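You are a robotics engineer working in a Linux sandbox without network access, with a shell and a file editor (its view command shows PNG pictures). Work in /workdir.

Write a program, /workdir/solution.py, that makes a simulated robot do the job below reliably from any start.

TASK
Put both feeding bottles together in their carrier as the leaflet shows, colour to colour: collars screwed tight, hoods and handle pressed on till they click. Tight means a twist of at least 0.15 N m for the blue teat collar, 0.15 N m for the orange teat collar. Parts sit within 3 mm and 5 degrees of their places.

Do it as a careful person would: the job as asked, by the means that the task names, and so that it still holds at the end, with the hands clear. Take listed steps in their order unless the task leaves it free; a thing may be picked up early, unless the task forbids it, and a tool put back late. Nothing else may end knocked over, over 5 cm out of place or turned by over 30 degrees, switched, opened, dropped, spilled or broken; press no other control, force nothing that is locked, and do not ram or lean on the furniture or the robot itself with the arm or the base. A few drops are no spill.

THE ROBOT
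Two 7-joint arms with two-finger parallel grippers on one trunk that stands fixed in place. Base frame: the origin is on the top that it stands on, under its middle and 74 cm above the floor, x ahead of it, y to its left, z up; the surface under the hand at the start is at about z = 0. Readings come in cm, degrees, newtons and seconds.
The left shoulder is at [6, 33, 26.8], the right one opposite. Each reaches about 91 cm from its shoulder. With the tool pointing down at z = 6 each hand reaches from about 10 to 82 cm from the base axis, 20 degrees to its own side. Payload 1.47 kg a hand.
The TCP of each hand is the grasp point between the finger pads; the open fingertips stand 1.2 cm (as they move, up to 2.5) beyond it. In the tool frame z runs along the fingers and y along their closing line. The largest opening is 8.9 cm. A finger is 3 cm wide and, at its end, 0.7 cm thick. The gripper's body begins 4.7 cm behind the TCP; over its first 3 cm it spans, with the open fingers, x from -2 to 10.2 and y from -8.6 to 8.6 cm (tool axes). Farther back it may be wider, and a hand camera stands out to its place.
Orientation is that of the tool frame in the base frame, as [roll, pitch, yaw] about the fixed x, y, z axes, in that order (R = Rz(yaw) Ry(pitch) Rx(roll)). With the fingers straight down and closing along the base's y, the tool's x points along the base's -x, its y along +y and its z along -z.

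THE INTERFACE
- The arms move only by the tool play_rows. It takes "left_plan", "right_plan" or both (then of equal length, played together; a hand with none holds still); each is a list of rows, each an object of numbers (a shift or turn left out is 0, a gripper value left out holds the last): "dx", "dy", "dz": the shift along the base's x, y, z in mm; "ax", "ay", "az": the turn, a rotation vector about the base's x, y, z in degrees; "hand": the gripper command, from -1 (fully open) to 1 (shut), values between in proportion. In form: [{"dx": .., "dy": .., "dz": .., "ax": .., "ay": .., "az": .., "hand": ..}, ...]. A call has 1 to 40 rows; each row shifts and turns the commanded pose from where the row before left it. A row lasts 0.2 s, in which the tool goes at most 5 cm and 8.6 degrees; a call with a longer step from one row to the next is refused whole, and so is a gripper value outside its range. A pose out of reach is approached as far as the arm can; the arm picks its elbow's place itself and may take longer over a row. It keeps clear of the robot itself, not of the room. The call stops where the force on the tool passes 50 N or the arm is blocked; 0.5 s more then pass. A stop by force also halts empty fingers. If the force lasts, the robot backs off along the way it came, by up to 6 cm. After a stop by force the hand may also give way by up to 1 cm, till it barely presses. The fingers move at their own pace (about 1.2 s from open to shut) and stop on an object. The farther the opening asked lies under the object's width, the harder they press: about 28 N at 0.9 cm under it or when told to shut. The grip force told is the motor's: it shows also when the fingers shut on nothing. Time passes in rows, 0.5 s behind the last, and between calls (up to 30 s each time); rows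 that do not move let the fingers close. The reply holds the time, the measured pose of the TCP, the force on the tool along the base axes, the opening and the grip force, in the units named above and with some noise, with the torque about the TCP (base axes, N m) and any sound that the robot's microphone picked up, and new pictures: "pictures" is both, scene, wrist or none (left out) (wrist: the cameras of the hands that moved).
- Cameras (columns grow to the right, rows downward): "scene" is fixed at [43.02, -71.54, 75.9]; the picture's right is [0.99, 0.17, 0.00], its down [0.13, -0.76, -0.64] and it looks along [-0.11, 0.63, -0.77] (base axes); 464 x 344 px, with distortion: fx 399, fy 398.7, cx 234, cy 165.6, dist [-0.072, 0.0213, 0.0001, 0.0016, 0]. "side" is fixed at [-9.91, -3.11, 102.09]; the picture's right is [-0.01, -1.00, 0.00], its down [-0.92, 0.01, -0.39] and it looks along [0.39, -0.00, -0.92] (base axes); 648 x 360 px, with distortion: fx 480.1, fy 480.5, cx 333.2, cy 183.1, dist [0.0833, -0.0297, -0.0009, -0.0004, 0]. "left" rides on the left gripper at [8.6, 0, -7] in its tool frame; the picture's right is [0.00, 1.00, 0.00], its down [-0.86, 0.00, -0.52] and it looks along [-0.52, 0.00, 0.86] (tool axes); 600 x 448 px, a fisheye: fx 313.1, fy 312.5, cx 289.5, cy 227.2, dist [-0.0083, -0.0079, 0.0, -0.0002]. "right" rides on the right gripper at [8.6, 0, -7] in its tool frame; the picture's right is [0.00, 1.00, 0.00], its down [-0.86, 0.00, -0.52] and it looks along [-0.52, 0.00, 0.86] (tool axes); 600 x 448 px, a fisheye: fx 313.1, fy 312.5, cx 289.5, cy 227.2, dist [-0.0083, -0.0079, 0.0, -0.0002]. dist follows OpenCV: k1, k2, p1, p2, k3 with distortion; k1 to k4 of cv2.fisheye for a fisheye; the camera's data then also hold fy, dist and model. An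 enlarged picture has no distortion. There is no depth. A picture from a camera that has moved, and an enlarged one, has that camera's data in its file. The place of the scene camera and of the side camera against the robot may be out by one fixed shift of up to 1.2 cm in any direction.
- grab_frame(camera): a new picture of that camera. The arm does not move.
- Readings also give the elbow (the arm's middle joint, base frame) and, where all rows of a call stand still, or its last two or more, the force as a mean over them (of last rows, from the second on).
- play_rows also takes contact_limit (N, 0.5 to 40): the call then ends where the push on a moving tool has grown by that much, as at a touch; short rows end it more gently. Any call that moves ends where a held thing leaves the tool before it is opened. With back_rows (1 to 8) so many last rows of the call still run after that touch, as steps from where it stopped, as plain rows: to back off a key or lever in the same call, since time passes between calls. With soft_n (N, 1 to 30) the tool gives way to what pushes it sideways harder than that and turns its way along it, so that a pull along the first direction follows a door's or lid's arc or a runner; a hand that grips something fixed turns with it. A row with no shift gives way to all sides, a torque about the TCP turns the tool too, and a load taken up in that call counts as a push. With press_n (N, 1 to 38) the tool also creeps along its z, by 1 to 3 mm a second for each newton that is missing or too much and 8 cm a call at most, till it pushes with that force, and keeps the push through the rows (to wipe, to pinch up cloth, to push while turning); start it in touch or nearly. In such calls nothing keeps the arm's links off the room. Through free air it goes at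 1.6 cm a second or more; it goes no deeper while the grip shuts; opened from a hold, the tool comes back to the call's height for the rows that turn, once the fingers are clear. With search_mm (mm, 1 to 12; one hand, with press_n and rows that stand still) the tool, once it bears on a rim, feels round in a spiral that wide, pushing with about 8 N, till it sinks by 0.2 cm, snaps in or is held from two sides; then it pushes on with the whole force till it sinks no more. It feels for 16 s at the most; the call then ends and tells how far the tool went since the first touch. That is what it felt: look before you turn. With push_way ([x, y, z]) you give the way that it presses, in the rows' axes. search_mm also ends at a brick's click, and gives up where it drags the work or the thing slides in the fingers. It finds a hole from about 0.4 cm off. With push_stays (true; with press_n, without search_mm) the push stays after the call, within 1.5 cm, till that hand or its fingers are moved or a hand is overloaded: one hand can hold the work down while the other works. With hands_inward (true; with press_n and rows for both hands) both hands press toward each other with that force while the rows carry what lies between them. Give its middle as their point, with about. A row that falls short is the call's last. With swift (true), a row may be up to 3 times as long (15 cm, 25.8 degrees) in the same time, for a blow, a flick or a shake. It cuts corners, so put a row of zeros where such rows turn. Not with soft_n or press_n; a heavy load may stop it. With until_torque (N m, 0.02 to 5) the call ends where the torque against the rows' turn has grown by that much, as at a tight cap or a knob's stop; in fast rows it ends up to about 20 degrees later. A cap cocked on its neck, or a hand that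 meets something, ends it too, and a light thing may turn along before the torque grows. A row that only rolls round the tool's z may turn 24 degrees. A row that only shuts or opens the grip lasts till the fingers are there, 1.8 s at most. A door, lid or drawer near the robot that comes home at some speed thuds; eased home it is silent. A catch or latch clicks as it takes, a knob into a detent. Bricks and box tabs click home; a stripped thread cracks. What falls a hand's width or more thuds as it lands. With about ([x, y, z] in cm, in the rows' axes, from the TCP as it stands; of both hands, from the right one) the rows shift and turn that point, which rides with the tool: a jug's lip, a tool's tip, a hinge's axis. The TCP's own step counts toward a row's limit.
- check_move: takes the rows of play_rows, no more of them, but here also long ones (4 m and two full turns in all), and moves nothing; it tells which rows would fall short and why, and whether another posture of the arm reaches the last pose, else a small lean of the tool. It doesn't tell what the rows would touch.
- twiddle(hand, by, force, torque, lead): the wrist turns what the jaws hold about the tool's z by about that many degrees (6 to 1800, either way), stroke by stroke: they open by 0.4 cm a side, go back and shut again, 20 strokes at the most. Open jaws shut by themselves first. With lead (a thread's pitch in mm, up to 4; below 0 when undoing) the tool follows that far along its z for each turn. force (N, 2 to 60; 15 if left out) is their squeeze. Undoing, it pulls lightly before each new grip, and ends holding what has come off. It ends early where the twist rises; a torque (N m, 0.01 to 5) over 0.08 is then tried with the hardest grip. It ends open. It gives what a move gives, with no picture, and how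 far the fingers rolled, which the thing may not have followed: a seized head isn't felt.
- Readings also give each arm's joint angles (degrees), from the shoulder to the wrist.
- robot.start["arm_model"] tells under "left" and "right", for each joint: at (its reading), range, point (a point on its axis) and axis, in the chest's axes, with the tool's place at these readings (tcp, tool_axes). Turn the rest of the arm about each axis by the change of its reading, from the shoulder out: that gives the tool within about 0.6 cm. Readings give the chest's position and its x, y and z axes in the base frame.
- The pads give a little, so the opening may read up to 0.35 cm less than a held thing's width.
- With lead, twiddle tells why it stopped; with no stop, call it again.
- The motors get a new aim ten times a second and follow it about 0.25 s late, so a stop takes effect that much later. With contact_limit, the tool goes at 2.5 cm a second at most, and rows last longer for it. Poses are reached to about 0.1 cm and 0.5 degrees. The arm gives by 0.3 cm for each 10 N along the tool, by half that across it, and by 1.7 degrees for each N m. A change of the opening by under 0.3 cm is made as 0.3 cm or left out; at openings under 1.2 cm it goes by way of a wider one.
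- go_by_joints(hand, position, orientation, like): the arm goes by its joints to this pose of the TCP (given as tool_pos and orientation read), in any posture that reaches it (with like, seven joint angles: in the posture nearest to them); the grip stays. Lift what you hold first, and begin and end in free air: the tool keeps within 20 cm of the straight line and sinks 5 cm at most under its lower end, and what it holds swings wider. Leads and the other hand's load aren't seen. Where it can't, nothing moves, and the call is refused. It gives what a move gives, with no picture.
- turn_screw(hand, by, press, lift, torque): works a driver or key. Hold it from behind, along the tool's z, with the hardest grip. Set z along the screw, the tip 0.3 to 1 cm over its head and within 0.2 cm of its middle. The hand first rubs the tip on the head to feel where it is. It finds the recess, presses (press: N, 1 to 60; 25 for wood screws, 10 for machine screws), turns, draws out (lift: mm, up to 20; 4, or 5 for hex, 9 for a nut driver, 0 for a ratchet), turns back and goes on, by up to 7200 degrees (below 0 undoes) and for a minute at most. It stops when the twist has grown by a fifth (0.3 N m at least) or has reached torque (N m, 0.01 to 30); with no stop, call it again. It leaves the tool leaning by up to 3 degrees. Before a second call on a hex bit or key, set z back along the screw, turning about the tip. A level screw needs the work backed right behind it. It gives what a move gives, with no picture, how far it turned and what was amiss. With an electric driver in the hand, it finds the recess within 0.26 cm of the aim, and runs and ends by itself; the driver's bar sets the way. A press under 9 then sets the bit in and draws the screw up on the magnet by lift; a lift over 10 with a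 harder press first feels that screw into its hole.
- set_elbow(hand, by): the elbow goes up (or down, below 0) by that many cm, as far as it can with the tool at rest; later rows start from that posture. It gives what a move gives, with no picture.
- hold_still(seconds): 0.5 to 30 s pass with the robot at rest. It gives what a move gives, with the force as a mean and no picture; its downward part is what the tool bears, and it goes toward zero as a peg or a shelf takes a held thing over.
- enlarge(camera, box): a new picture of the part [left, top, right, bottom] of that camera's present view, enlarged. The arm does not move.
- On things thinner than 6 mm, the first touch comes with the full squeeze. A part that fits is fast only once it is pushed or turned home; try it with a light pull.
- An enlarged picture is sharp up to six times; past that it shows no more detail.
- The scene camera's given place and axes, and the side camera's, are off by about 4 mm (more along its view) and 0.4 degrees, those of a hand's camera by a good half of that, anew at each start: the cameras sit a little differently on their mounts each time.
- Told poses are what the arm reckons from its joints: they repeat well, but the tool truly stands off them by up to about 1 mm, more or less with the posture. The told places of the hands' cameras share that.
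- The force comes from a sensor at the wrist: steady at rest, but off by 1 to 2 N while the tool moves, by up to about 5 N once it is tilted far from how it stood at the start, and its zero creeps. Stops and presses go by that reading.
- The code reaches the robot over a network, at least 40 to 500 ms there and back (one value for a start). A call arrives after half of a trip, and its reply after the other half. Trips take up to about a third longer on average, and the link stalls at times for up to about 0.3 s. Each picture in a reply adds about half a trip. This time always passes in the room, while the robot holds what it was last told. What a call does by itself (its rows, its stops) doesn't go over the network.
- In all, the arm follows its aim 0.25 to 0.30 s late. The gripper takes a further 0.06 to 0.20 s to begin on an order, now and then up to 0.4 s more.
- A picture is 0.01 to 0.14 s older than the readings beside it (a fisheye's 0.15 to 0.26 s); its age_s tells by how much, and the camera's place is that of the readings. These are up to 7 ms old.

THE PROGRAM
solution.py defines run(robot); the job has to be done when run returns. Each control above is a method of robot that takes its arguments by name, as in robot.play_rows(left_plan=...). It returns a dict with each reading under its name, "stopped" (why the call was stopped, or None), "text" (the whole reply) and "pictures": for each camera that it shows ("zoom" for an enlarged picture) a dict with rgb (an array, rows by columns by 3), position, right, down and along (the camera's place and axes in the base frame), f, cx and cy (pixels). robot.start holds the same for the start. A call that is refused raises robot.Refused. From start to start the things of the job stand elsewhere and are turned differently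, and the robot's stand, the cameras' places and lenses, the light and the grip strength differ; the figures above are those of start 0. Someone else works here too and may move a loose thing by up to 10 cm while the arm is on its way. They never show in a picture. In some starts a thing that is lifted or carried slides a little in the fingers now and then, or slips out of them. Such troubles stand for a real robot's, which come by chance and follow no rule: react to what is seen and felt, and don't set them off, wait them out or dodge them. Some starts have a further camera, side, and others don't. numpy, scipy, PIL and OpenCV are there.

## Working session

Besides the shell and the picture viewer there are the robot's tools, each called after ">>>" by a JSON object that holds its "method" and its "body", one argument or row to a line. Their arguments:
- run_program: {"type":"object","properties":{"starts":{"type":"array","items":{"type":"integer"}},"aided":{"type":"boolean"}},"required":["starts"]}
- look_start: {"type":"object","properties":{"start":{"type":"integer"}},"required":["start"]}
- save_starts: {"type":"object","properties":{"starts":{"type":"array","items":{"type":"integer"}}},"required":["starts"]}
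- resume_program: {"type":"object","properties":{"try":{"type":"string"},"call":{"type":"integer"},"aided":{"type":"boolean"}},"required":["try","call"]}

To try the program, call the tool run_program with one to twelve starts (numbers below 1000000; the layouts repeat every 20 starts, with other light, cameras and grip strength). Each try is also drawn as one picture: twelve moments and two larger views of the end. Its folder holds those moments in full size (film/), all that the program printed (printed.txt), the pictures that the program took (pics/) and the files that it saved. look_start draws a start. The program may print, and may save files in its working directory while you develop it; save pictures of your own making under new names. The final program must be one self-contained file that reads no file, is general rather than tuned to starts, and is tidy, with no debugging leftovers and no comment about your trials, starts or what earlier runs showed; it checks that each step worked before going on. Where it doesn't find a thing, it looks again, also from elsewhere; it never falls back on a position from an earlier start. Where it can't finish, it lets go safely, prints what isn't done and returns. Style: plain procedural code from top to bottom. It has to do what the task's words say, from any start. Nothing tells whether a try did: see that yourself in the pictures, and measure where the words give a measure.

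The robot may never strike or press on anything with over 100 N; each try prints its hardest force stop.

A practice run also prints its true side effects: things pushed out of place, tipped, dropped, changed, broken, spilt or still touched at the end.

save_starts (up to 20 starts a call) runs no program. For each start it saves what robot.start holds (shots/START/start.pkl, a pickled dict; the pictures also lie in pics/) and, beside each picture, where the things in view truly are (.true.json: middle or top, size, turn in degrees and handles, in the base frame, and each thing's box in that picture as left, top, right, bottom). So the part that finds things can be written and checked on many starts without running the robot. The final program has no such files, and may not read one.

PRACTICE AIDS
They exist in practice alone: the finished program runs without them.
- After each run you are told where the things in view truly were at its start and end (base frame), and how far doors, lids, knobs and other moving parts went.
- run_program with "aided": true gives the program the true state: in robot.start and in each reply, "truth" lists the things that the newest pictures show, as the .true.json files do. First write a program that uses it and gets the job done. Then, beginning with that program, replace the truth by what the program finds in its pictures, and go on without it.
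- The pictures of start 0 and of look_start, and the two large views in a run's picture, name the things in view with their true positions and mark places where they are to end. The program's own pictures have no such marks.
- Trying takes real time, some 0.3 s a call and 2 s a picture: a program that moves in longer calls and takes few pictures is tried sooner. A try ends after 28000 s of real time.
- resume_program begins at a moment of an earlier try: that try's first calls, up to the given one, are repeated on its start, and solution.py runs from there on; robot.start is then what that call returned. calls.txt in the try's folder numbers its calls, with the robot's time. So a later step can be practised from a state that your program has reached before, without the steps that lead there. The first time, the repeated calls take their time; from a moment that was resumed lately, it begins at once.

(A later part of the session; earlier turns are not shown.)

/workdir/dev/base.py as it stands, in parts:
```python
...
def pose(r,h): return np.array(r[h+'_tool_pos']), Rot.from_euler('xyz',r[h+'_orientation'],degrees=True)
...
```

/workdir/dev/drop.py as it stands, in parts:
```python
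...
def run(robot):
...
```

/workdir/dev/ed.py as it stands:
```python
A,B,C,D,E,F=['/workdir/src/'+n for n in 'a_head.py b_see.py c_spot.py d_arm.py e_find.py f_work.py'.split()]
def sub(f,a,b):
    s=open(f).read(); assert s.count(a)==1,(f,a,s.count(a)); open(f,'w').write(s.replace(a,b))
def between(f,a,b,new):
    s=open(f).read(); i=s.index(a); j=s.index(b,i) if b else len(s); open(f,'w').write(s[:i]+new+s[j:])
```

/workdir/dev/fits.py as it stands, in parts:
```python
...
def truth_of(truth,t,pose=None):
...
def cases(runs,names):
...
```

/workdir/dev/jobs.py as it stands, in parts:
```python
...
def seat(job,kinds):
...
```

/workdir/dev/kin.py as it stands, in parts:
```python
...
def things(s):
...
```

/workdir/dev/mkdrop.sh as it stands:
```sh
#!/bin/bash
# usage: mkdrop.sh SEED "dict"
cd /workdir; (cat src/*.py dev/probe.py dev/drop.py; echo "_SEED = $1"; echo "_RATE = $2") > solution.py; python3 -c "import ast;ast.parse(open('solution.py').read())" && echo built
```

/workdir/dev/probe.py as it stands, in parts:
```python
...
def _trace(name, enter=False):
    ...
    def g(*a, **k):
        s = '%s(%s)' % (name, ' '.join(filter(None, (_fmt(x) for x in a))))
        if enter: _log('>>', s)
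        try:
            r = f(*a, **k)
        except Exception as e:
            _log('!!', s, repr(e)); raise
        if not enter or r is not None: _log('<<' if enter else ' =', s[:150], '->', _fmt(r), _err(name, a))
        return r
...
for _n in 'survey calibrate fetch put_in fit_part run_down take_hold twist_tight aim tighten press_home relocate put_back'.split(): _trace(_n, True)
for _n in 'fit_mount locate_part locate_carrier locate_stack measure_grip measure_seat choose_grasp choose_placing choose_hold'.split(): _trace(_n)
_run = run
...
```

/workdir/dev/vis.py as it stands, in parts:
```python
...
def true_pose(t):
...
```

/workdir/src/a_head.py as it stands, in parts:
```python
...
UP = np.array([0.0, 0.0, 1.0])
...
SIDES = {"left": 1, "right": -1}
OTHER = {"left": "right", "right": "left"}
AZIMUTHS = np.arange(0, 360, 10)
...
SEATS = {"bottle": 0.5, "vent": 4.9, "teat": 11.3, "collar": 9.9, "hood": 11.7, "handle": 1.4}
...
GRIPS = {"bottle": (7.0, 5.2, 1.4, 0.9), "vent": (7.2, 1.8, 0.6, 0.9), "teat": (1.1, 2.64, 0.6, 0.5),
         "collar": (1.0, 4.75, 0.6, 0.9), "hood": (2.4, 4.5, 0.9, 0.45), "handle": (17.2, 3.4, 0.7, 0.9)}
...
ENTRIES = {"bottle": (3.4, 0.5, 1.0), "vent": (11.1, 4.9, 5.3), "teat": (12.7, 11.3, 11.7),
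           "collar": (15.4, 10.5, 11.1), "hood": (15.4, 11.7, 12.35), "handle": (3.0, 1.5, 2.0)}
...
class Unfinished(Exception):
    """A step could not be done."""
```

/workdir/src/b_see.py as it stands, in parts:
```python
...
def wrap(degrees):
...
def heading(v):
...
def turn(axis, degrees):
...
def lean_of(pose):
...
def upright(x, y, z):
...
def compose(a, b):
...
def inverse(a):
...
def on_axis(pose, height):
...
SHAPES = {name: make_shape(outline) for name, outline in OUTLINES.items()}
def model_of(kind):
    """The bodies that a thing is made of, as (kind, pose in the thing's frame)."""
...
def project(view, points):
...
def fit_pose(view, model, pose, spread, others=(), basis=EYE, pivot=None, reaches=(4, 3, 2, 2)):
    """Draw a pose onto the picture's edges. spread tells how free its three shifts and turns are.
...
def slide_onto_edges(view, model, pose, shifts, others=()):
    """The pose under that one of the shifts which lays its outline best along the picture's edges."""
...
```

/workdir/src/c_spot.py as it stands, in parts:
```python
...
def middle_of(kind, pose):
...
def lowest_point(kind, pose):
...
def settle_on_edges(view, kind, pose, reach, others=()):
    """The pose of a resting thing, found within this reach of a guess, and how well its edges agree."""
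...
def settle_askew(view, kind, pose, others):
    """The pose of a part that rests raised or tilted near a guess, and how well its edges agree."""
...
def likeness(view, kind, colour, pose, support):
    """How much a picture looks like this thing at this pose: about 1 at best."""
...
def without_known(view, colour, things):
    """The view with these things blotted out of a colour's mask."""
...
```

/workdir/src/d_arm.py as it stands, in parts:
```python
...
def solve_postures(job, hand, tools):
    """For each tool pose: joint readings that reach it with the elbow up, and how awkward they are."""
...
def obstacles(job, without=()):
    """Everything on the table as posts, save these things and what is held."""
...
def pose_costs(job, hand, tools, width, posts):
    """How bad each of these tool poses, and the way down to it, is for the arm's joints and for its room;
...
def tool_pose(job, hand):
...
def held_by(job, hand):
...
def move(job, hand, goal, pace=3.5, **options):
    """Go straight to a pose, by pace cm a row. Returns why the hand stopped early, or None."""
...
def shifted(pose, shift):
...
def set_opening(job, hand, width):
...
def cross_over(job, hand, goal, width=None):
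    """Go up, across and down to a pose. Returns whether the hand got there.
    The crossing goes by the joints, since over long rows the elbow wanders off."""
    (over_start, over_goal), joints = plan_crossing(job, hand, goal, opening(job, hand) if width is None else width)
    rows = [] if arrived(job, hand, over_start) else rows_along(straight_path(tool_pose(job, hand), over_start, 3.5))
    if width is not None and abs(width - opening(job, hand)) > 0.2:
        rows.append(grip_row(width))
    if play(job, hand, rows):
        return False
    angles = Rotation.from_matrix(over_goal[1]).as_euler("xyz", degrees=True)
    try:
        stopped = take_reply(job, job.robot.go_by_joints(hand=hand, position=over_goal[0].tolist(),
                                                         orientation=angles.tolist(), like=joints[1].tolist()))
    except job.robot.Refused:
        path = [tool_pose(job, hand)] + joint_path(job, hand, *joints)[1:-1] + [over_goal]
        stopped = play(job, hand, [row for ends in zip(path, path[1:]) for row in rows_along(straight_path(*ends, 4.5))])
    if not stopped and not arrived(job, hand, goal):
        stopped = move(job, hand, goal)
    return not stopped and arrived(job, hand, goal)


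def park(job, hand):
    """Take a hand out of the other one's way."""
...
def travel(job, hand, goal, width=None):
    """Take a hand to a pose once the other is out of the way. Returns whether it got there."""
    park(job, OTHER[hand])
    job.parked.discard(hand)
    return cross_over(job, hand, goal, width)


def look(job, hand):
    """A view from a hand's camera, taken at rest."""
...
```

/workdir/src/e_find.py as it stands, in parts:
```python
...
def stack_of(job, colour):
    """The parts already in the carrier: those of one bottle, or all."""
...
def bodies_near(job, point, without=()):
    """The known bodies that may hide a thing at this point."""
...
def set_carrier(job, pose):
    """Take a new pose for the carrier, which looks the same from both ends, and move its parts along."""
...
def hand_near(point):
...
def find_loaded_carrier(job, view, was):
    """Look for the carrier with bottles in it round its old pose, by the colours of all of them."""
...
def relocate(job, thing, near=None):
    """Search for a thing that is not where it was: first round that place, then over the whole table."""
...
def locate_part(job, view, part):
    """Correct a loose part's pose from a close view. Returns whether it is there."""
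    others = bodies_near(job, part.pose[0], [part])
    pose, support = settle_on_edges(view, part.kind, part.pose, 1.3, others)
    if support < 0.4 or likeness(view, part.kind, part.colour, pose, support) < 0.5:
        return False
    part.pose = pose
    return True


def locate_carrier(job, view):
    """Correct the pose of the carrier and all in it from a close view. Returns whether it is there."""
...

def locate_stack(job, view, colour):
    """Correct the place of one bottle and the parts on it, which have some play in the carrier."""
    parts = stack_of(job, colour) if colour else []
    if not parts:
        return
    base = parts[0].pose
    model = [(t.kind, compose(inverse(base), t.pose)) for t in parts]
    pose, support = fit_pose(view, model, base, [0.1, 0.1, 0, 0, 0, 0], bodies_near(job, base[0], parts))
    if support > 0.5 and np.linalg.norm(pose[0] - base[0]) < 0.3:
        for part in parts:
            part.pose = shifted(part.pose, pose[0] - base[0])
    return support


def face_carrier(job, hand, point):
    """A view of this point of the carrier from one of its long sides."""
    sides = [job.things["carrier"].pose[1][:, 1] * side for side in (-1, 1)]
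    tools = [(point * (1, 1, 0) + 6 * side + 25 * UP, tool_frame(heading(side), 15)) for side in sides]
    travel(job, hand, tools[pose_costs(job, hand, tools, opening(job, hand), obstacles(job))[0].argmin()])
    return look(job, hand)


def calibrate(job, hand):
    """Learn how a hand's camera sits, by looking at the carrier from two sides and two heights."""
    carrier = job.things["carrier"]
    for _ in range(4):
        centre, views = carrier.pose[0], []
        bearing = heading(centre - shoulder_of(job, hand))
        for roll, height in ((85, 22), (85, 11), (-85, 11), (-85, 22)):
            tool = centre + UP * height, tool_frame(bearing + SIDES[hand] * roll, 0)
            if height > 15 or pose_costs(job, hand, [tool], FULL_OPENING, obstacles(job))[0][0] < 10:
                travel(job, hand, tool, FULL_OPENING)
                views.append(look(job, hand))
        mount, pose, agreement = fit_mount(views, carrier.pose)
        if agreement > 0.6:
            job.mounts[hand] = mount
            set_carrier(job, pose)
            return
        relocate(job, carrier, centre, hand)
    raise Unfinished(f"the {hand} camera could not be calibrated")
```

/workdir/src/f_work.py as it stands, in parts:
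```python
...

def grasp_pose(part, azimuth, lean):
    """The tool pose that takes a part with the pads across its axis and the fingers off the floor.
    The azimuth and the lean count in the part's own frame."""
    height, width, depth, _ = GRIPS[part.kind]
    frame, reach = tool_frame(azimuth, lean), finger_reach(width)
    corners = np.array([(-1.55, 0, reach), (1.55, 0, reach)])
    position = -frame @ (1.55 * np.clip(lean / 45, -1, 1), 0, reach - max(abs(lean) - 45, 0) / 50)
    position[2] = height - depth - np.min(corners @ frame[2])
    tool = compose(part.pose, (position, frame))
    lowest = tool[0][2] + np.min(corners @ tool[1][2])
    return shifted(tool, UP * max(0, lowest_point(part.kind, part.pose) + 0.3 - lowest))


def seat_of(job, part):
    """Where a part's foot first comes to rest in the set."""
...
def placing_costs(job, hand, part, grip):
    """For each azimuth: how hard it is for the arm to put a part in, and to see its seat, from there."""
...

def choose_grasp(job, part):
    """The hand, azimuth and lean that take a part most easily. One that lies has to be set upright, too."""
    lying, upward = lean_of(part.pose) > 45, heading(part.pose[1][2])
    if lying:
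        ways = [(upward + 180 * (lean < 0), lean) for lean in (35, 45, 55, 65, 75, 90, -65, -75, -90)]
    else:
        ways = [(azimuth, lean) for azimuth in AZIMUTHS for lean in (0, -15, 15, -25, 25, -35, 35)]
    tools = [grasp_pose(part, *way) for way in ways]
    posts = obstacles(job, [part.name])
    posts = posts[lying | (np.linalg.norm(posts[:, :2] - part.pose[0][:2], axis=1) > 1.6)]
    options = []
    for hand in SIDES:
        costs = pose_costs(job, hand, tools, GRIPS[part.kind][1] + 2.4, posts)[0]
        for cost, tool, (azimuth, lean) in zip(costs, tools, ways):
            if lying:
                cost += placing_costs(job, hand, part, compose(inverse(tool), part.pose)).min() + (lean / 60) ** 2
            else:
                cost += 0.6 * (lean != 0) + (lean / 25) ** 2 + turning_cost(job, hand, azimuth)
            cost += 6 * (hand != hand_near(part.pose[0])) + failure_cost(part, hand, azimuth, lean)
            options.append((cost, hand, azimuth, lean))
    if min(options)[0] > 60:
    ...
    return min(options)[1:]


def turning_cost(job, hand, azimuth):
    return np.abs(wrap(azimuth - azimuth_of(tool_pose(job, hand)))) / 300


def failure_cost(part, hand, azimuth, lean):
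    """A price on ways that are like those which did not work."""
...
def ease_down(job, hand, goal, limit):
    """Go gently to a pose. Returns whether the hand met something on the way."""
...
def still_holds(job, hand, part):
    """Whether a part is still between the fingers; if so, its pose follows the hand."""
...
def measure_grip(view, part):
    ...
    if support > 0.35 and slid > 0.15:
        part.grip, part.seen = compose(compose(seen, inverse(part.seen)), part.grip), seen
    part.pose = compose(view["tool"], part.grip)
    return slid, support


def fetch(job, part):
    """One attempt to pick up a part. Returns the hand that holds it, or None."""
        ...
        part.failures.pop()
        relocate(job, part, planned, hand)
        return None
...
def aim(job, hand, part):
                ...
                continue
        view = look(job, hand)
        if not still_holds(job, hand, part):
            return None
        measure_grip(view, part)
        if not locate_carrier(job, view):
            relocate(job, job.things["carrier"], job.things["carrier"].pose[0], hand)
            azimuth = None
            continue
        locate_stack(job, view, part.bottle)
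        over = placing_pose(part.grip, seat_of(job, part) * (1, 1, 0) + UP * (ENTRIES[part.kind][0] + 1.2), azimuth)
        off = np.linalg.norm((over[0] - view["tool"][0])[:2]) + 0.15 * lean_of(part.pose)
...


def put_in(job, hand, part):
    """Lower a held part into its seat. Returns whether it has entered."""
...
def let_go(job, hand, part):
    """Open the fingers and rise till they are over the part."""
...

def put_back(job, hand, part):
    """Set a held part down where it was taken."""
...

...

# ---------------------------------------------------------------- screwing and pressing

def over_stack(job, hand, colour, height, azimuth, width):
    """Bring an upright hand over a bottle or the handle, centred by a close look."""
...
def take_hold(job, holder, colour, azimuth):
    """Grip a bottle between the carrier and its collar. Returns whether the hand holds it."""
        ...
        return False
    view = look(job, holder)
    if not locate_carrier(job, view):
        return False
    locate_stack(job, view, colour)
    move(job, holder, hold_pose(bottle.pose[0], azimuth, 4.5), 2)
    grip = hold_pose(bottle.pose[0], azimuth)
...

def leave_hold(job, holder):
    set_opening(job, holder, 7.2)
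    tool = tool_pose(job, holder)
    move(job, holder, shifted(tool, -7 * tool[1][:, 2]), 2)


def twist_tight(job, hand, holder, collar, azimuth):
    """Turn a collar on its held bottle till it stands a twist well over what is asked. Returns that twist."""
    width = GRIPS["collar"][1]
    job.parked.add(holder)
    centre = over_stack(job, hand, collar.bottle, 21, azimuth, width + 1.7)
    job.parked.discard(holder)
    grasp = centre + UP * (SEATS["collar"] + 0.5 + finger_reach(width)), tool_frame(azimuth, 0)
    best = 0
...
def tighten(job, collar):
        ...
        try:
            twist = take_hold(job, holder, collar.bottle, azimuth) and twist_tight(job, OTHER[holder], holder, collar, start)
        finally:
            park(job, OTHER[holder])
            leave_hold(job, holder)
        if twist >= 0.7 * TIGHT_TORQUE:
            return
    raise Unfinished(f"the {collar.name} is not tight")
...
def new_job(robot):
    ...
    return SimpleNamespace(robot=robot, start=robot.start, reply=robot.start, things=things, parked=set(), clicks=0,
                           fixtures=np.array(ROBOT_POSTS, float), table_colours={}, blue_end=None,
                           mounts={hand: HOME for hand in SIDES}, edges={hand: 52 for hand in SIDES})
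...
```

```bash
cd /workdir && cat > tmp/t34.py <<'EOF'
import sys; sys.path.insert(0,'/workdir/dev')
from fits import *
from multiprocessing import Pool
def one(run):
    out=[]
    for c,job,v in cases([run],['fetch','face_carrier']):
        if not c['arg'][0]: continue
        t=job.things[c['arg'][0]]
        if t.grip is not None or t.pose is None: continue
        if c['f']=='face_carrier':
            locate_carrier(job,v); locate_stack(job,v,t.bottle); t.pose=upright(*seat_of(job,t))
        elif locate_part(job,v,copy.deepcopy(t)) if 0 else 0: pass
        others=bodies_near(job,t.pose[0],[t])
        p,s=settle_on_edges(v,t.kind,t.pose,1.3,others); l=likeness(v,t.kind,t.colour,p,s)
        if c['f']=='fetch' and s>0.6 and l>0.55: continue
        t0=time.time(); q,s2=settle_askew(v,t.kind,t.pose,others)
        w=without_known(v,t.colour,[x for x in job.things.values() if x is not t and x.pose is not None and x.colour==t.colour and x.grip is None])
        e0,x0=truth_of(v['truth'],t,p); e,x=truth_of(v['truth'],t,q)
        out.append(f"{run[-2:]} #{c['n']} {c['f'][:4]} {t.name:13s} flat s{s:.2f} l{l:.2f} e{np.linalg.norm(e0) if x0 else -1:.1f} | askew s{s2:.2f} l{likeness(v,t.kind,t.colour,q,s2):.2f} lw{likeness(w,t.kind,t.colour,q,s2):.2f} e{np.linalg.norm(e) if x else -1:.1f} tilt {lean_of(q):.0f}/{x and x['tilt']} {time.time()-t0:.1f}s")
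    return out
if __name__=='__main__':
    runs=[f.split('/')[-2] for f in sorted(glob.glob('/workdir/runs/*/fits.pkl')) if '/022' in f or '/021' in f]
    for o in Pool(2).map(one,runs): print('\n'.join(o))
EOF
export OMP_NUM_THREADS=1; python3 tmp/t34.py
```

```text
18 #208 fetc orange collar flat s0.14 l0.06 e10.0 | askew s0.28 l0.13 lw0.13 e10.1 tilt 20/0 0.3s
19 #67 fetc orange vent   flat s0.74 l0.53 e0.1 | askew s0.63 l0.47 lw0.47 e0.1 tilt 1/0 0.4s
19 #70 fetc orange vent   flat s0.84 l0.49 e0.1 | askew s0.63 l0.39 lw0.39 e0.1 tilt 0/0 0.5s
19 #275 fetc blue hood     flat s0.12 l-0.19 e10.8 | askew s0.17 l-0.17 lw-0.17 e11.0 tilt 11/0 0.3s
21 #64 fetc orange vent   flat s0.72 l0.48 e0.0 | askew s0.61 l0.43 lw0.43 e0.0 tilt 1/0 0.4s
33 #122 fetc orange teat   flat s0.00 l0.00 e9.0 | askew s0.05 l0.02 lw0.02 e7.5 tilt 16/0 0.3s
40 #119 fetc orange teat   flat s0.06 l0.03 e9.8 | askew s0.17 l0.08 lw0.08 e8.4 tilt 11/0 0.3s
40 #323 fetc orange hood   flat s0.56 l0.78 e0.2 | askew s0.86 l0.94 lw0.94 e0.8 tilt 94/91 0.3s
40 #368 face handle        flat s0.94 l0.67 e0.0 | askew s0.94 l0.68 lw0.78 e0.1 tilt 0/0 0.5s
41 #113 face blue vent     flat s0.84 l0.69 e0.1 | askew s0.92 l0.73 lw0.73 e0.2 tilt 1/0 0.4s
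41 #174 face blue collar   flat s0.85 l0.61 e0.1 | askew s0.86 l0.61 lw0.48 e0.1 tilt 1/0 0.4s
41 #239 face orange collar flat s0.90 l0.63 e0.1 | askew s0.91 l0.64 lw0.51 e0.1 tilt 1/0 0.5s
41 #308 face blue hood     flat s0.93 l0.83 e0.2 | askew s0.96 l0.84 lw0.42 e0.1 tilt 3/0 0.4s
41 #339 face orange hood   flat s0.85 l0.75 e0.3 | askew s0.86 l0.75 lw0.35 e0.2 tilt 1/0 0.4s
41 #382 fetc handle        flat s0.22 l0.39 e98.7 | askew s0.40 l0.13 lw0.18 e99.2 tilt 16/87 0.6s
41 #394 fetc handle        flat s0.23 l0.40 e98.8 | askew s0.48 l0.14 lw0.21 e99.1 tilt 17/87 0.6s
41 #406 fetc handle        flat s0.24 l0.38 e98.8 | askew s0.42 l0.44 lw0.19 e98.0 tilt 17/87 0.6s
41 #418 fetc handle        flat s0.29 l0.36 e98.8 | askew s0.42 l0.14 lw0.19 e99.8 tilt 16/87 0.7s
41 #430 fetc handle        flat s0.20 l0.38 e98.7 | askew s0.40 l0.14 lw0.18 e98.9 tilt 15/87 0.6s
41 #442 fetc handle        flat s0.29 l0.42 e98.8 | askew s0.43 l0.10 lw0.19 e99.2 tilt 18/87 0.6s
41 #454 fetc handle        flat s0.33 l0.31 e98.7 | askew s0.44 l0.12 lw0.20 e99.0 tilt 17/87 0.6s
41 #466 fetc handle        flat s0.29 l0.43 e98.8 | askew s0.44 l0.20 lw0.20 e98.9 tilt 15/87 0.6s
41 #478 fetc handle        flat s0.25 l0.41 e98.8 | askew s0.40 l0.06 lw0.18 e99.1 tilt 18/87 0.6s
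42 #83 fetc orange vent   flat s0.46 l0.59 e0.4 | askew s0.90 l0.79 lw0.79 e0.1 tilt 0/0 0.4s
42 #133 fetc blue teat     flat s0.01 l-0.04 e6.3 | askew s0.09 l0.04 lw0.04 e6.9 tilt 24/0 0.3s
43 #42 face blue bottle   flat s0.95 l0.95 e0.1 | askew s0.95 l0.95 lw0.95 e0.2 tilt 1/0 0.4s
43 #134 face blue vent     flat s0.93 l0.75 e0.1 | askew s0.95 l0.78 lw0.78 e0.2 tilt 1/0 0.4s
44 #130 face blue vent     flat s0.89 l0.74 e0.1 | askew s0.91 l0.77 lw0.77 e0.1 tilt 1/0 0.5s
45 #95 face blue vent     flat s0.85 l0.71 e0.1 | askew s0.91 l0.74 lw0.74 e0.2 tilt 1/0 0.5s
45 #156 fetc orange teat   flat s0.62 l0.43 e0.1 | askew s0.82 l0.46 lw0.46 e0.2 tilt 108/108 0.3s
46 #81 fetc orange bottle flat s0.43 l0.65 e0.5 | askew s0.73 l0.79 lw0.79 e0.2 tilt 85/84 0.5s
46 #197 fetc blue collar   flat s0.59 l0.81 e0.2 | askew s0.77 l0.90 lw0.90 e0.1 tilt 1/0 0.4s
46 #276 face orange collar flat s0.93 l0.74 e0.1 | askew s0.93 l0.74 lw0.55 e0.1 tilt 1/0 0.5s
46 #344 face blue hood     flat s0.52 l0.61 e0.3 | askew s0.87 l0.81 lw0.41 e0.4 tilt 17/16 0.4s
47 #121 fetc blue teat     flat s0.01 l0.01 e8.4 | askew s0.13 l0.06 lw0.06 e11.2 tilt 12/0 0.3s
47 #181 face orange teat   flat s0.60 l0.77 e0.4 | askew s0.76 l0.83 lw0.83 e0.8 tilt 0/0 0.4s
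47 #188 fetc blue collar   flat s0.52 l0.70 e0.3 | askew s0.77 l0.81 lw0.81 e0.2 tilt 1/0 0.4s
47 #206 fetc blue collar   flat s0.50 l0.68 e0.2 | askew s0.79 l0.82 lw0.82 e0.2 tilt 0/0 0.4s
47 #283 face orange collar flat s0.87 l0.71 e0.0 | askew s0.88 l0.71 lw0.53 e0.0 tilt 1/0 0.5s
47 #396 face orange hood   flat s0.88 l0.79 e0.2 | askew s0.94 l0.81 lw0.39 e0.2 tilt 3/0 0.4s
47 #424 face handle        flat s0.85 l0.27 e0.3 | askew s0.88 l0.27 lw0.35 e0.6 tilt 1/0 0.6s
48 #101 face orange bottle flat s0.84 l0.88 e0.1 | askew s0.81 l0.87 lw0.87 e0.1 tilt 1/0 0.5s
48 #198 fetc orange teat   flat s0.03 l0.06 e14.2 | askew s0.14 l0.05 lw0.05 e13.9 tilt 103/0 0.4s
48 #204 fetc orange teat   flat s0.00 l-0.34 e12.5 | askew s0.34 l-0.14 lw-0.07 e11.5 tilt 117/0 0.2s
48 #219 fetc orange teat   flat s0.34 l0.14 e0.1 | askew s0.42 l0.27 lw0.27 e0.1 tilt 104/108 0.4s
48 #227 fetc orange teat   flat s0.26 l0.21 e1.0 | askew s0.57 l0.41 lw0.41 e1.3 tilt 110/108 0.4s
48 #291 face blue collar   flat s0.03 l-0.12 e8.6 | askew s0.58 l0.19 lw0.21 e9.0 tilt 13/51 0.5s
48 #302 fetc blue collar   flat s0.22 l0.11 e10.9 | askew s0.35 l0.57 lw0.57 e11.1 tilt 103/51 0.4s
48 #308 fetc blue collar   flat s0.24 l0.51 e12.9 | askew s0.47 l0.62 lw0.62 e11.8 tilt 108/51 0.4s
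48 #314 fetc blue collar   flat s0.32 l0.56 e12.8 | askew s0.44 l0.61 lw0.61 e11.8 tilt 111/51 0.4s
48 #320 fetc blue collar   flat s0.22 l0.50 e13.1 | askew s0.44 l0.61 lw0.61 e11.8 tilt 108/51 0.4s
48 #326 fetc blue collar   flat s0.35 l0.57 e12.8 | askew s0.46 l0.62 lw0.62 e11.8 tilt 107/51 0.4s
48 #332 fetc blue collar   flat s0.21 l0.49 e13.0 | askew s0.44 l0.61 lw0.61 e11.8 tilt 108/51 0.4s
48 #338 fetc blue collar   flat s0.23 l0.50 e13.1 | askew s0.46 l0.62 lw0.62 e11.9 tilt 106/51 0.4s
48 #344 fetc blue collar   flat s0.23 l0.50 e13.0 | askew s0.43 l0.61 lw0.61 e11.8 tilt 108/51 0.4s
48 #350 fetc blue collar   flat s0.26 l0.53 e12.8 | askew s0.43 l0.61 lw0.61 e11.8 tilt 110/51 0.4s
49 #78 fetc orange vent   flat s0.41 l0.65 e0.8 | askew s0.79 l0.82 lw0.82 e0.2 tilt 1/0 0.4s
49 #81 fetc orange vent   flat s0.35 l0.59 e0.9 | askew s0.87 l0.86 lw0.86 e0.1 tilt 0/0 0.4s
49 #173 fetc orange teat   flat s0.39 l0.66 e1.3 | askew s0.75 l0.77 lw0.77 e0.0 tilt 1/0 0.3s
49 #179 fetc orange teat   flat s0.33 l0.62 e1.2 | askew s0.81 l0.84 lw0.84 e0.1 tilt 0/0 0.3s
49 #185 fetc orange teat   flat s0.33 l0.61 e1.2 | askew s0.84 l0.80 lw0.80 e0.1 tilt 0/0 0.3s
49 #191 fetc orange teat   flat s0.38 l0.67 e1.2 | askew s0.86 l0.86 lw0.86 e0.2 tilt 0/0 0.3s
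49 #197 fetc orange teat   flat s0.33 l0.65 e1.2 | askew s0.84 l0.85 lw0.85 e0.1 tilt 1/0 0.3s
49 #203 fetc orange teat   flat s0.35 l0.66 e1.2 | askew s0.82 l0.86 lw0.86 e0.1 tilt 1/0 0.3s
49 #209 fetc orange teat   flat s0.36 l0.66 e1.2 | askew s0.83 l0.85 lw0.85 e0.2 tilt 1/0 0.3s
49 #215 fetc orange teat   flat s0.36 l0.67 e1.2 | askew s0.81 l0.83 lw0.83 e0.1 tilt 1/0 0.3s
49 #221 fetc orange teat   flat s0.38 l0.67 e1.2 | askew s0.81 l0.87 lw0.87 e0.2 tilt 1/0 0.3s
53 #96 face blue vent     flat s0.71 l0.63 e0.1 | askew s0.85 l0.69 lw0.69 e0.2 tilt 1/0 0.5s
53 #311 face blue hood     flat s0.94 l0.83 e0.4 | askew s0.97 l0.85 lw0.43 e0.3 tilt 1/0 0.4s
55 #134 fetc blue teat     flat s0.12 l0.05 e7.1 | askew s0.19 l0.09 lw0.09 e7.8 tilt 16/0 0.3s
55 #234 fetc blue collar   flat s0.15 l0.11 e1.7 | askew s0.57 l0.06 lw0.06 e2.7 tilt 16/0 0.4s
55 #315 face orange collar flat s0.38 l0.30 e11.2 | askew s0.69 l0.49 lw0.31 e9.8 tilt 13/164 0.4s
55 #322 fetc orange collar flat s0.33 l-0.03 e1.6 | askew s0.42 l-0.08 lw-0.08 e2.0 tilt 100/164 0.4s
55 #328 fetc orange collar flat s0.34 l0.15 e8.3 | askew s0.41 l0.37 lw-0.03 e7.5 tilt 92/164 0.5s
```

```bash
cd /workdir && cat > tmp/ed34.py <<'EOF'
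import sys; sys.path.insert(0,'/workdir/dev')
from ed import *
sub(E,'relocate(job, carrier, centre, hand)','relocate(job, carrier, centre)')
sub(E,'''    if support < 0.4 or likeness(view, part.kind, part.colour, pose, support) < 0.5:
        return False
''','''    if support < 0.65:
        askew = settle_askew(view, part.kind, part.pose, others)
        pose, support = askew if askew[1] > 0.72 else (pose, support)
    if support < 0.4 or support + likeness(view, part.kind, part.colour, pose, support) < 1:
        return False
''')
between(E,'def locate_stack(','def face_carrier(','''def locate_seat(job, view, colour):
    """Correct the carrier's pose and then that of one bottle with its parts, which has some play in it.
    Returns whether either is there."""
    carrier_seen = locate_carrier(job, view)
    parts = stack_of(job, colour) if colour else []
    if not parts:
        return carrier_seen
    base = parts[0].pose
    model = [(t.kind, compose(inverse(base), t.pose)) for t in parts]
    pose, support = fit_pose(view, model, base, [0.1, 0.1, 0, 0, 0, 0], bodies_near(job, base[0], parts))
    if support < 0.5 or np.linalg.norm(pose[0] - base[0]) > 0.3:
        return carrier_seen
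    for part in parts:
        part.pose = shifted(part.pose, pose[0] - base[0])
    return True


''')
# grasp of a part on its head
sub(F,'''    The azimuth and the lean count in the part's own frame."""
''','''    The azimuth and the lean count in the part's own frame, or in the base frame if it is on its head."""
''')
sub(F,'''    tool = compose(part.pose, (position, frame))
''','''    base = upright(*on_axis(part.pose, SHAPES[part.kind]["height"])) if on_its_head(part) else part.pose
    tool = compose(base, (position, frame))
''')
sub(F,'def grasp_pose(','''def on_its_head(part):
    return lean_of(part.pose) > 140


def grasp_pose(''')
between(F,'def choose_grasp(','def turning_cost(','''def laying_pose(part, tool):
    """For a part taken from its head with this tool pose: the one that lays it on its side in the same place."""
    quarter_turns = [turn(tool[1][:, 1], degrees) @ tool[1] for degrees in (-90, 90)]
    turned = tool[0], min(quarter_turns, key=lambda frame: frame[2, 2])
    lying = compose(turned, compose(inverse(tool), part.pose))
    shift = middle_of(part.kind, part.pose) - middle_of(part.kind, lying)
    shift[2] = lowest_point(part.kind, part.pose) - lowest_point(part.kind, lying)
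    return shifted(turned, shift)


def choose_grasp(job, part):
    """The hand, azimuth and lean that take a part most easily. One that has fallen has to be turned, too."""
    fallen, width = lean_of(part.pose) > 45, GRIPS[part.kind][1] + 2.4
    if on_its_head(part):
        ways = [(azimuth, lean) for azimuth in AZIMUTHS for lean in (-45, 45)]
    elif fallen:
        ways = [(heading(part.pose[1][2]) + 180 * (lean < 0), lean) for lean in (35, 45, 55, 65, 75, 90, -65, -75, -90)]
    else:
        ways = [(azimuth, lean) for azimuth in AZIMUTHS for lean in (0, -15, 15, -25, 25, -35, 35)]
    tools, (azimuths, leans) = [grasp_pose(part, *way) for way in ways], np.array(ways).T
    posts = obstacles(job, [part.name])
    posts = posts[fallen | (np.linalg.norm(posts[:, :2] - part.pose[0][:2], axis=1) > 1.6)]
    options = []
    for hand in SIDES:
        costs = pose_costs(job, hand, tools, width, posts)[0] + 6 * (hand != hand_near(part.pose[0]))
        if on_its_head(part):
            costs += pose_costs(job, hand, [laying_pose(part, tool) for tool in tools], width, posts)[0]
        elif fallen:
            costs += [placing_costs(job, hand, part, compose(inverse(tool), part.pose)).min() for tool in tools]
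            costs += (leans / 60) ** 2
        else:
            costs += 0.6 * (leans != 0) + (leans / 25) ** 2 + turning_cost(job, hand, azimuths)
        options += [(cost + failure_cost(part, hand, *way), hand, *way) for cost, way in zip(costs, ways)]
    if min(options)[0] > 60:
        raise Unfinished(f"the {part.name} lies where it cannot be taken")
    return min(options)[1:]


''')
sub(F,'''    part.pose = compose(view["tool"], part.grip)
    return slid, support
''','''    part.pose = compose(view["tool"], part.grip)
''')
sub(F,'relocate(job, part, planned, hand)','relocate(job, part, planned)')
sub(F,'''        if not locate_carrier(job, view):
            relocate(job, job.things["carrier"], job.things["carrier"].pose[0], hand)
            azimuth = None
            continue
        locate_stack(job, view, part.bottle)
''','''        if not locate_seat(job, view, part.bottle):
            part.failures.append((hand, azimuth, None))
            azimuth = None
            relocate(job, job.things["carrier"], seat_of(job, part))
            continue
''')
between(F,'def put_back(','# ---------------------------------------------------------------- screwing','''def set_down(job, hand, part, tool):
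    """Let go of a held part at this tool pose, where it is on the table."""
    if travel(job, hand, shifted(tool, UP * (SHAPES[part.kind]["height"] + 1))):
        ease_down(job, hand, tool, 4)
    still_holds(job, hand, part)
    let_go(job, hand, part)


def measure_seat(job, view, part):
    """Whether a picture shows a part standing in its seat, to which its pose is then corrected."""
    if not locate_seat(job, view, part.bottle):
        return False
    model, others = model_of(part.kind), bodies_near(job, part.pose[0], [part])
    pose = upright(*seat_of(job, part))
    pose = slide_onto_edges(view, model, pose, np.outer(np.arange(-1.2, 1.2, 0.05), UP), others)[0]
    pose, support = fit_pose(view, model, pose, [0.05, 0.05, 0.5, 1, 1, 0], others)
    if support > 0.45 and lean_of(pose) < 5 and pose[0][2] < ENTRIES[part.kind][2] + 0.1:
        part.pose = upright(*pose[0][:2], pose[0][2] if part.kind in ("collar", "hood", "handle") else SEATS[part.kind])
        part.seated = True
    return part.seated


def fit_part(job, part):
    """Bring a part from wherever it lies to its seat. Returns the hand that did it."""
    for _ in range(10):
        hand = fetch(job, part)
        if hand is None:
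            continue
        if on_its_head(part):
            set_down(job, hand, part, laying_pose(part, part.taken_at))
            continue
        entered = put_in(job, hand, part)
        if not entered and still_holds(job, hand, part):
            set_down(job, hand, part, part.taken_at)
            continue
        left_at = tool_pose(job, hand)[0]
        let_go(job, hand, part)
        if np.linalg.norm((left_at - seat_of(job, part))[:2]) < 5:
            part.pose = upright(*seat_of(job, part))
            if entered and measure_seat(job, look(job, hand), part):
                return hand
            view = face_carrier(job, hand, part.pose[0])
            if measure_seat(job, view, part):
                return hand
            if locate_part(job, view, part):
                continue
        relocate(job, part, left_at)
    raise Unfinished(f"the {part.name} could not be put in its place")


''')
sub(F,'''        view = look(job, hand)
        if not locate_carrier(job, view):
            relocate(job, job.things["carrier"], job.things["carrier"].pose[0], hand)
            continue
        locate_stack(job, view, colour)
''','''        if not locate_seat(job, look(job, hand), colour):
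            if job.holder is None:
                relocate(job, job.things["carrier"], centre)
            continue
''')
sub(F,'''    view = look(job, holder)
    if not locate_carrier(job, view):
        return False
    locate_stack(job, view, colour)
''','''    job.holder = holder
    if not locate_seat(job, look(job, holder), colour):
        return False
''')
sub(F,'''def leave_hold(job, holder):
    set_opening(job, holder, 7.2)
    tool = tool_pose(job, holder)
    move(job, holder, shifted(tool, -7 * tool[1][:, 2]), 2)
''','''def leave_hold(job):
    """Take both hands off a bottle: first the one that turned, then the one that held."""
    if job.holder:
        park(job, OTHER[job.holder])
        set_opening(job, job.holder, 7.2)
        tool = tool_pose(job, job.holder)
        move(job, job.holder, shifted(tool, -7 * tool[1][:, 2]), 2)
        job.holder = None
''')
sub(F,'def twist_tight(job, hand, holder, collar, azimuth):','def twist_tight(job, hand, collar, azimuth):')
sub(F,'''    job.parked.add(holder)
    centre = over_stack(job, hand, collar.bottle, 21, azimuth, width + 1.7)
    job.parked.discard(holder)
''','''    centre = over_stack(job, hand, collar.bottle, 21, azimuth, width + 1.7)
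''')
sub(F,'''        try:
            twist = take_hold(job, holder, collar.bottle, azimuth) and twist_tight(job, OTHER[holder], holder, collar, start)
        finally:
            park(job, OTHER[holder])
            leave_hold(job, holder)
''','''        twist = twist_tight(job, OTHER[holder], collar, start) if take_hold(job, holder, collar.bottle, azimuth) else 0
        leave_hold(job)
''')
sub(F,'''    for hand in SIDES:
        if held_by(job, hand):
            put_back(job, hand, held_by(job, hand))
        park(job, hand)''','''    leave_hold(job)
    for hand in SIDES:
        part = held_by(job, hand)
        if part:
            set_down(job, hand, part, part.taken_at)
        park(job, hand)''')
sub(F,'table_colours={}, blue_end=None,','table_colours={}, blue_end=None, holder=None,')
sub(D,'''    """Take a hand to a pose once the other is out of the way. Returns whether it got there."""
    park(job, OTHER[hand])
''','''    """Take a hand to a pose once the other is out of the way or holds a bottle. Returns whether it got there."""
    if job.holder is None:
        park(job, OTHER[hand])
''')
sub(D,'''    except job.robot.Refused:
        path =''','''    except job.robot.Refused:
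        if solve_postures(job, hand, [over_goal])[1][0] > 60:
            return False
        path =''')
EOF
python3 tmp/ed34.py && cat > tmp/t35.py <<'EOF'
import sys; sys.path.insert(0,'/workdir/dev')
from fits import *
from multiprocessing import Pool
def one(run):
    out=[]; rng=np.random.default_rng(1); seen=set()
    for c,job,v in cases([run],['relocate']):
        car=job.things['carrier']; tr=[x for x in v['truth'] if x['name']=='bottle carrier']
        key=(len(stack_of(job,None)))
        if not key or not tr or key in seen: continue
        true=true_pose(tr[0])[1]
        px=project(v,true[0]+UP*5)
        if not (70<px[0]<530 and 50<px[1]<330): continue
        seen.add(key); res=[]
        for k in range(3):
            a=rng.uniform(0,360); was=(true[0]+turn(UP,a)[0]*rng.uniform(3,10),turn(UP,rng.uniform(-20,20))@true[1])
            set_carrier(job,was); was=car.pose; car.pose=None; t0=time.time(); find_loaded_carrier(job,v,was)
            res.append('none' if car.pose is None else '%.2f/%.0f'%(np.linalg.norm(car.pose[0]-true[0]),wrap(2*(heading(car.pose[1][:,0])-tr[0]['yaw']))/2))
            set_carrier(job,true)
        out.append(f"{run[-2:]} #{c['n']} n{key} d{np.linalg.norm((v['eye']-true[0])[:2]):.0f} {' '.join(res)} {time.time()-t0:.1f}s")
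    return out
if __name__=='__main__':
    runs=[f.split('/')[-2] for f in sorted(glob.glob('/workdir/runs/*/fits.pkl')) if '/022' in f or '/021' in f]
    for o in Pool(2).map(one,runs): print(' | '.join(o))
EOF
export OMP_NUM_THREADS=1; python3 tmp/t35.py
```

```text
18 #210 n7 d30 0.67/8 0.10/-0 0.53/5 0.5s

21 #67 n2 d36 0.22/-1 0.21/-0 0.22/-1 0.5s
33 #124 n5 d29 0.22/0 0.22/0 0.22/0 0.5s
40 #121 n5 d31 0.02/0 0.02/0 0.02/0 0.5s | 40 #318 n9 d29 0.08/-1 0.08/-1 0.08/-1 0.7s
41 #373 n10 d18 0.05/-1 0.05/-1 0.05/-1 0.9s
42 #77 n2 d26 0.35/-1 0.35/-1 0.35/-1 0.4s | 42 #111 n3 d7 0.13/-0 0.13/-0 0.13/-0 0.5s | 42 #135 n4 d25 0.18/-1 0.18/-1 0.18/-1 0.5s | 42 #174 n5 d14 0.31/-0 0.31/-0 0.31/-0 0.5s | 42 #347 n8 d20 0.09/-0 0.09/-0 0.09/-0 0.5s
43 #60 n1 d21 0.05/-0 0.05/-0 0.05/-0 0.3s | 43 #191 n6 d24 0.08/0 0.08/0 0.08/0 0.6s
44 #92 n2 d26 0.23/0 0.23/0 0.23/0 0.5s | 44 #146 n4 d23 0.21/0 0.21/0 0.21/0 0.6s | 44 #270 n7 d12 0.04/0 0.04/0 0.04/0 0.6s
45 #111 n4 d27 0.24/0 0.24/0 0.24/0 0.4s | 45 #149 n5 d16 0.07/-0 0.06/-0 0.06/-1 0.6s
46 #74 n1 d19 0.22/-0 0.22/-0 0.22/-0 0.3s | 46 #111 n2 d32 0.28/-0 0.28/-0 0.28/-0 0.5s | 46 #346 n8 d6 0.17/0 0.17/0 0.17/0 0.5s
47 #94 n3 d35 0.14/0 0.15/0 0.14/0 0.6s | 47 #123 n4 d35 0.13/0 0.13/0 0.13/0 0.5s | 47 #199 n6 d20 0.29/1 0.29/1 0.29/1 0.5s
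48 #193 n5 d15 0.14/1 0.14/1 0.14/1 0.6s | 48 #293 n6 d15 0.02/1 0.02/1 0.20/3 0.6s
49 #75 n2 d21 0.09/0 0.09/0 0.09/0 0.5s | 49 #129 n4 d20 0.10/1 0.10/1 0.09/1 0.5s | 49 #167 n5 d17 0.09/0 0.09/0 0.09/0 0.6s
53 #220 n7 d5 0.13/1 0.13/1 0.13/1 0.6s
55 #109 n3 d19 0.10/1 0.10/1 0.10/1 0.5s | 55 #136 n4 d16 0.09/1 0.09/1 0.09/1 0.5s | 55 #190 n5 d19 0.07/-1 0.07/-1 0.08/-1 0.5s | 55 #227 n6 d31 0.11/-0 0.11/-0 0.11/-0 0.5s | 55 #317 n7 d14 0.03/-0 0.03/-0 0.03/-0 0.6s
```

```bash
cd /workdir && tail -2 old/sol022.py && cat > tmp/ed35.py <<'EOF'
import sys; sys.path.insert(0,'/workdir/dev')
from ed import *
P='/workdir/dev/probe.py'
s=open(P).read().replace('locate_stack','locate_seat').replace('put_back','set_down').replace(' choose_placing',' seen_grip settle_askew')
s=s.replace("    if name == 'locate_seat' and not (a[2] and stack_of(job, a[2])): return ''","    if name == 'locate_seat' and not (a[2] and stack_of(job, a[2])): return ''")
s=s.replace("        try:\n            r = f(*a, **k)\n        except Exception","        if name == 'measure_grip': g0 = a[1].grip\n        try:\n            r = f(*a, **k)\n            if name == 'measure_grip': r = max(np.linalg.norm(on_axis(g0, h) - on_axis(a[1].grip, h)) for h in (0, SHAPES[a[1].kind]['height']))\n        except Exception")
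open(P,'w').write(s)
S='/workdir/dev/summ.py'
sub(S,'''        m=re.match(r' = measure_grip\\((.*?)\\) -> \\((.*?),(.*?)\\)',l)
        if m and (float(m[2])>0.3 or float(m[3])<0.55): ev.append(f'{last}:slid {m[1]} {m[2]} {m[3]}')
''','''        m=re.match(r' = measure_grip\\((.*?)\\) -> (\\S+)',l)
        if m and float(m[2])>0.3: ev.append(f'{last}:slid {m[1]} {m[2]}')
        m=re.match(r' = seen_grip\\((\\w+ ?\\w*).*,([0-9.]+)\\)',l)
        if m and float(m[2])<0.5: ev.append(f'{last}:gripsup {m[1]} {m[2]}')
''')
EOF
python3 tmp/ed35.py; dev/mkdrop.sh 1 "dict(bottle=0.35, vent=0.35, teat=0.45, collar=0.5, hood=0.6, handle=0.8)"
```

```text
_SEED = 1
_RATE = dict(bottle=0.35, vent=0.35, teat=0.45, collar=0.5, hood=0.6, handle=0.8)
built
```

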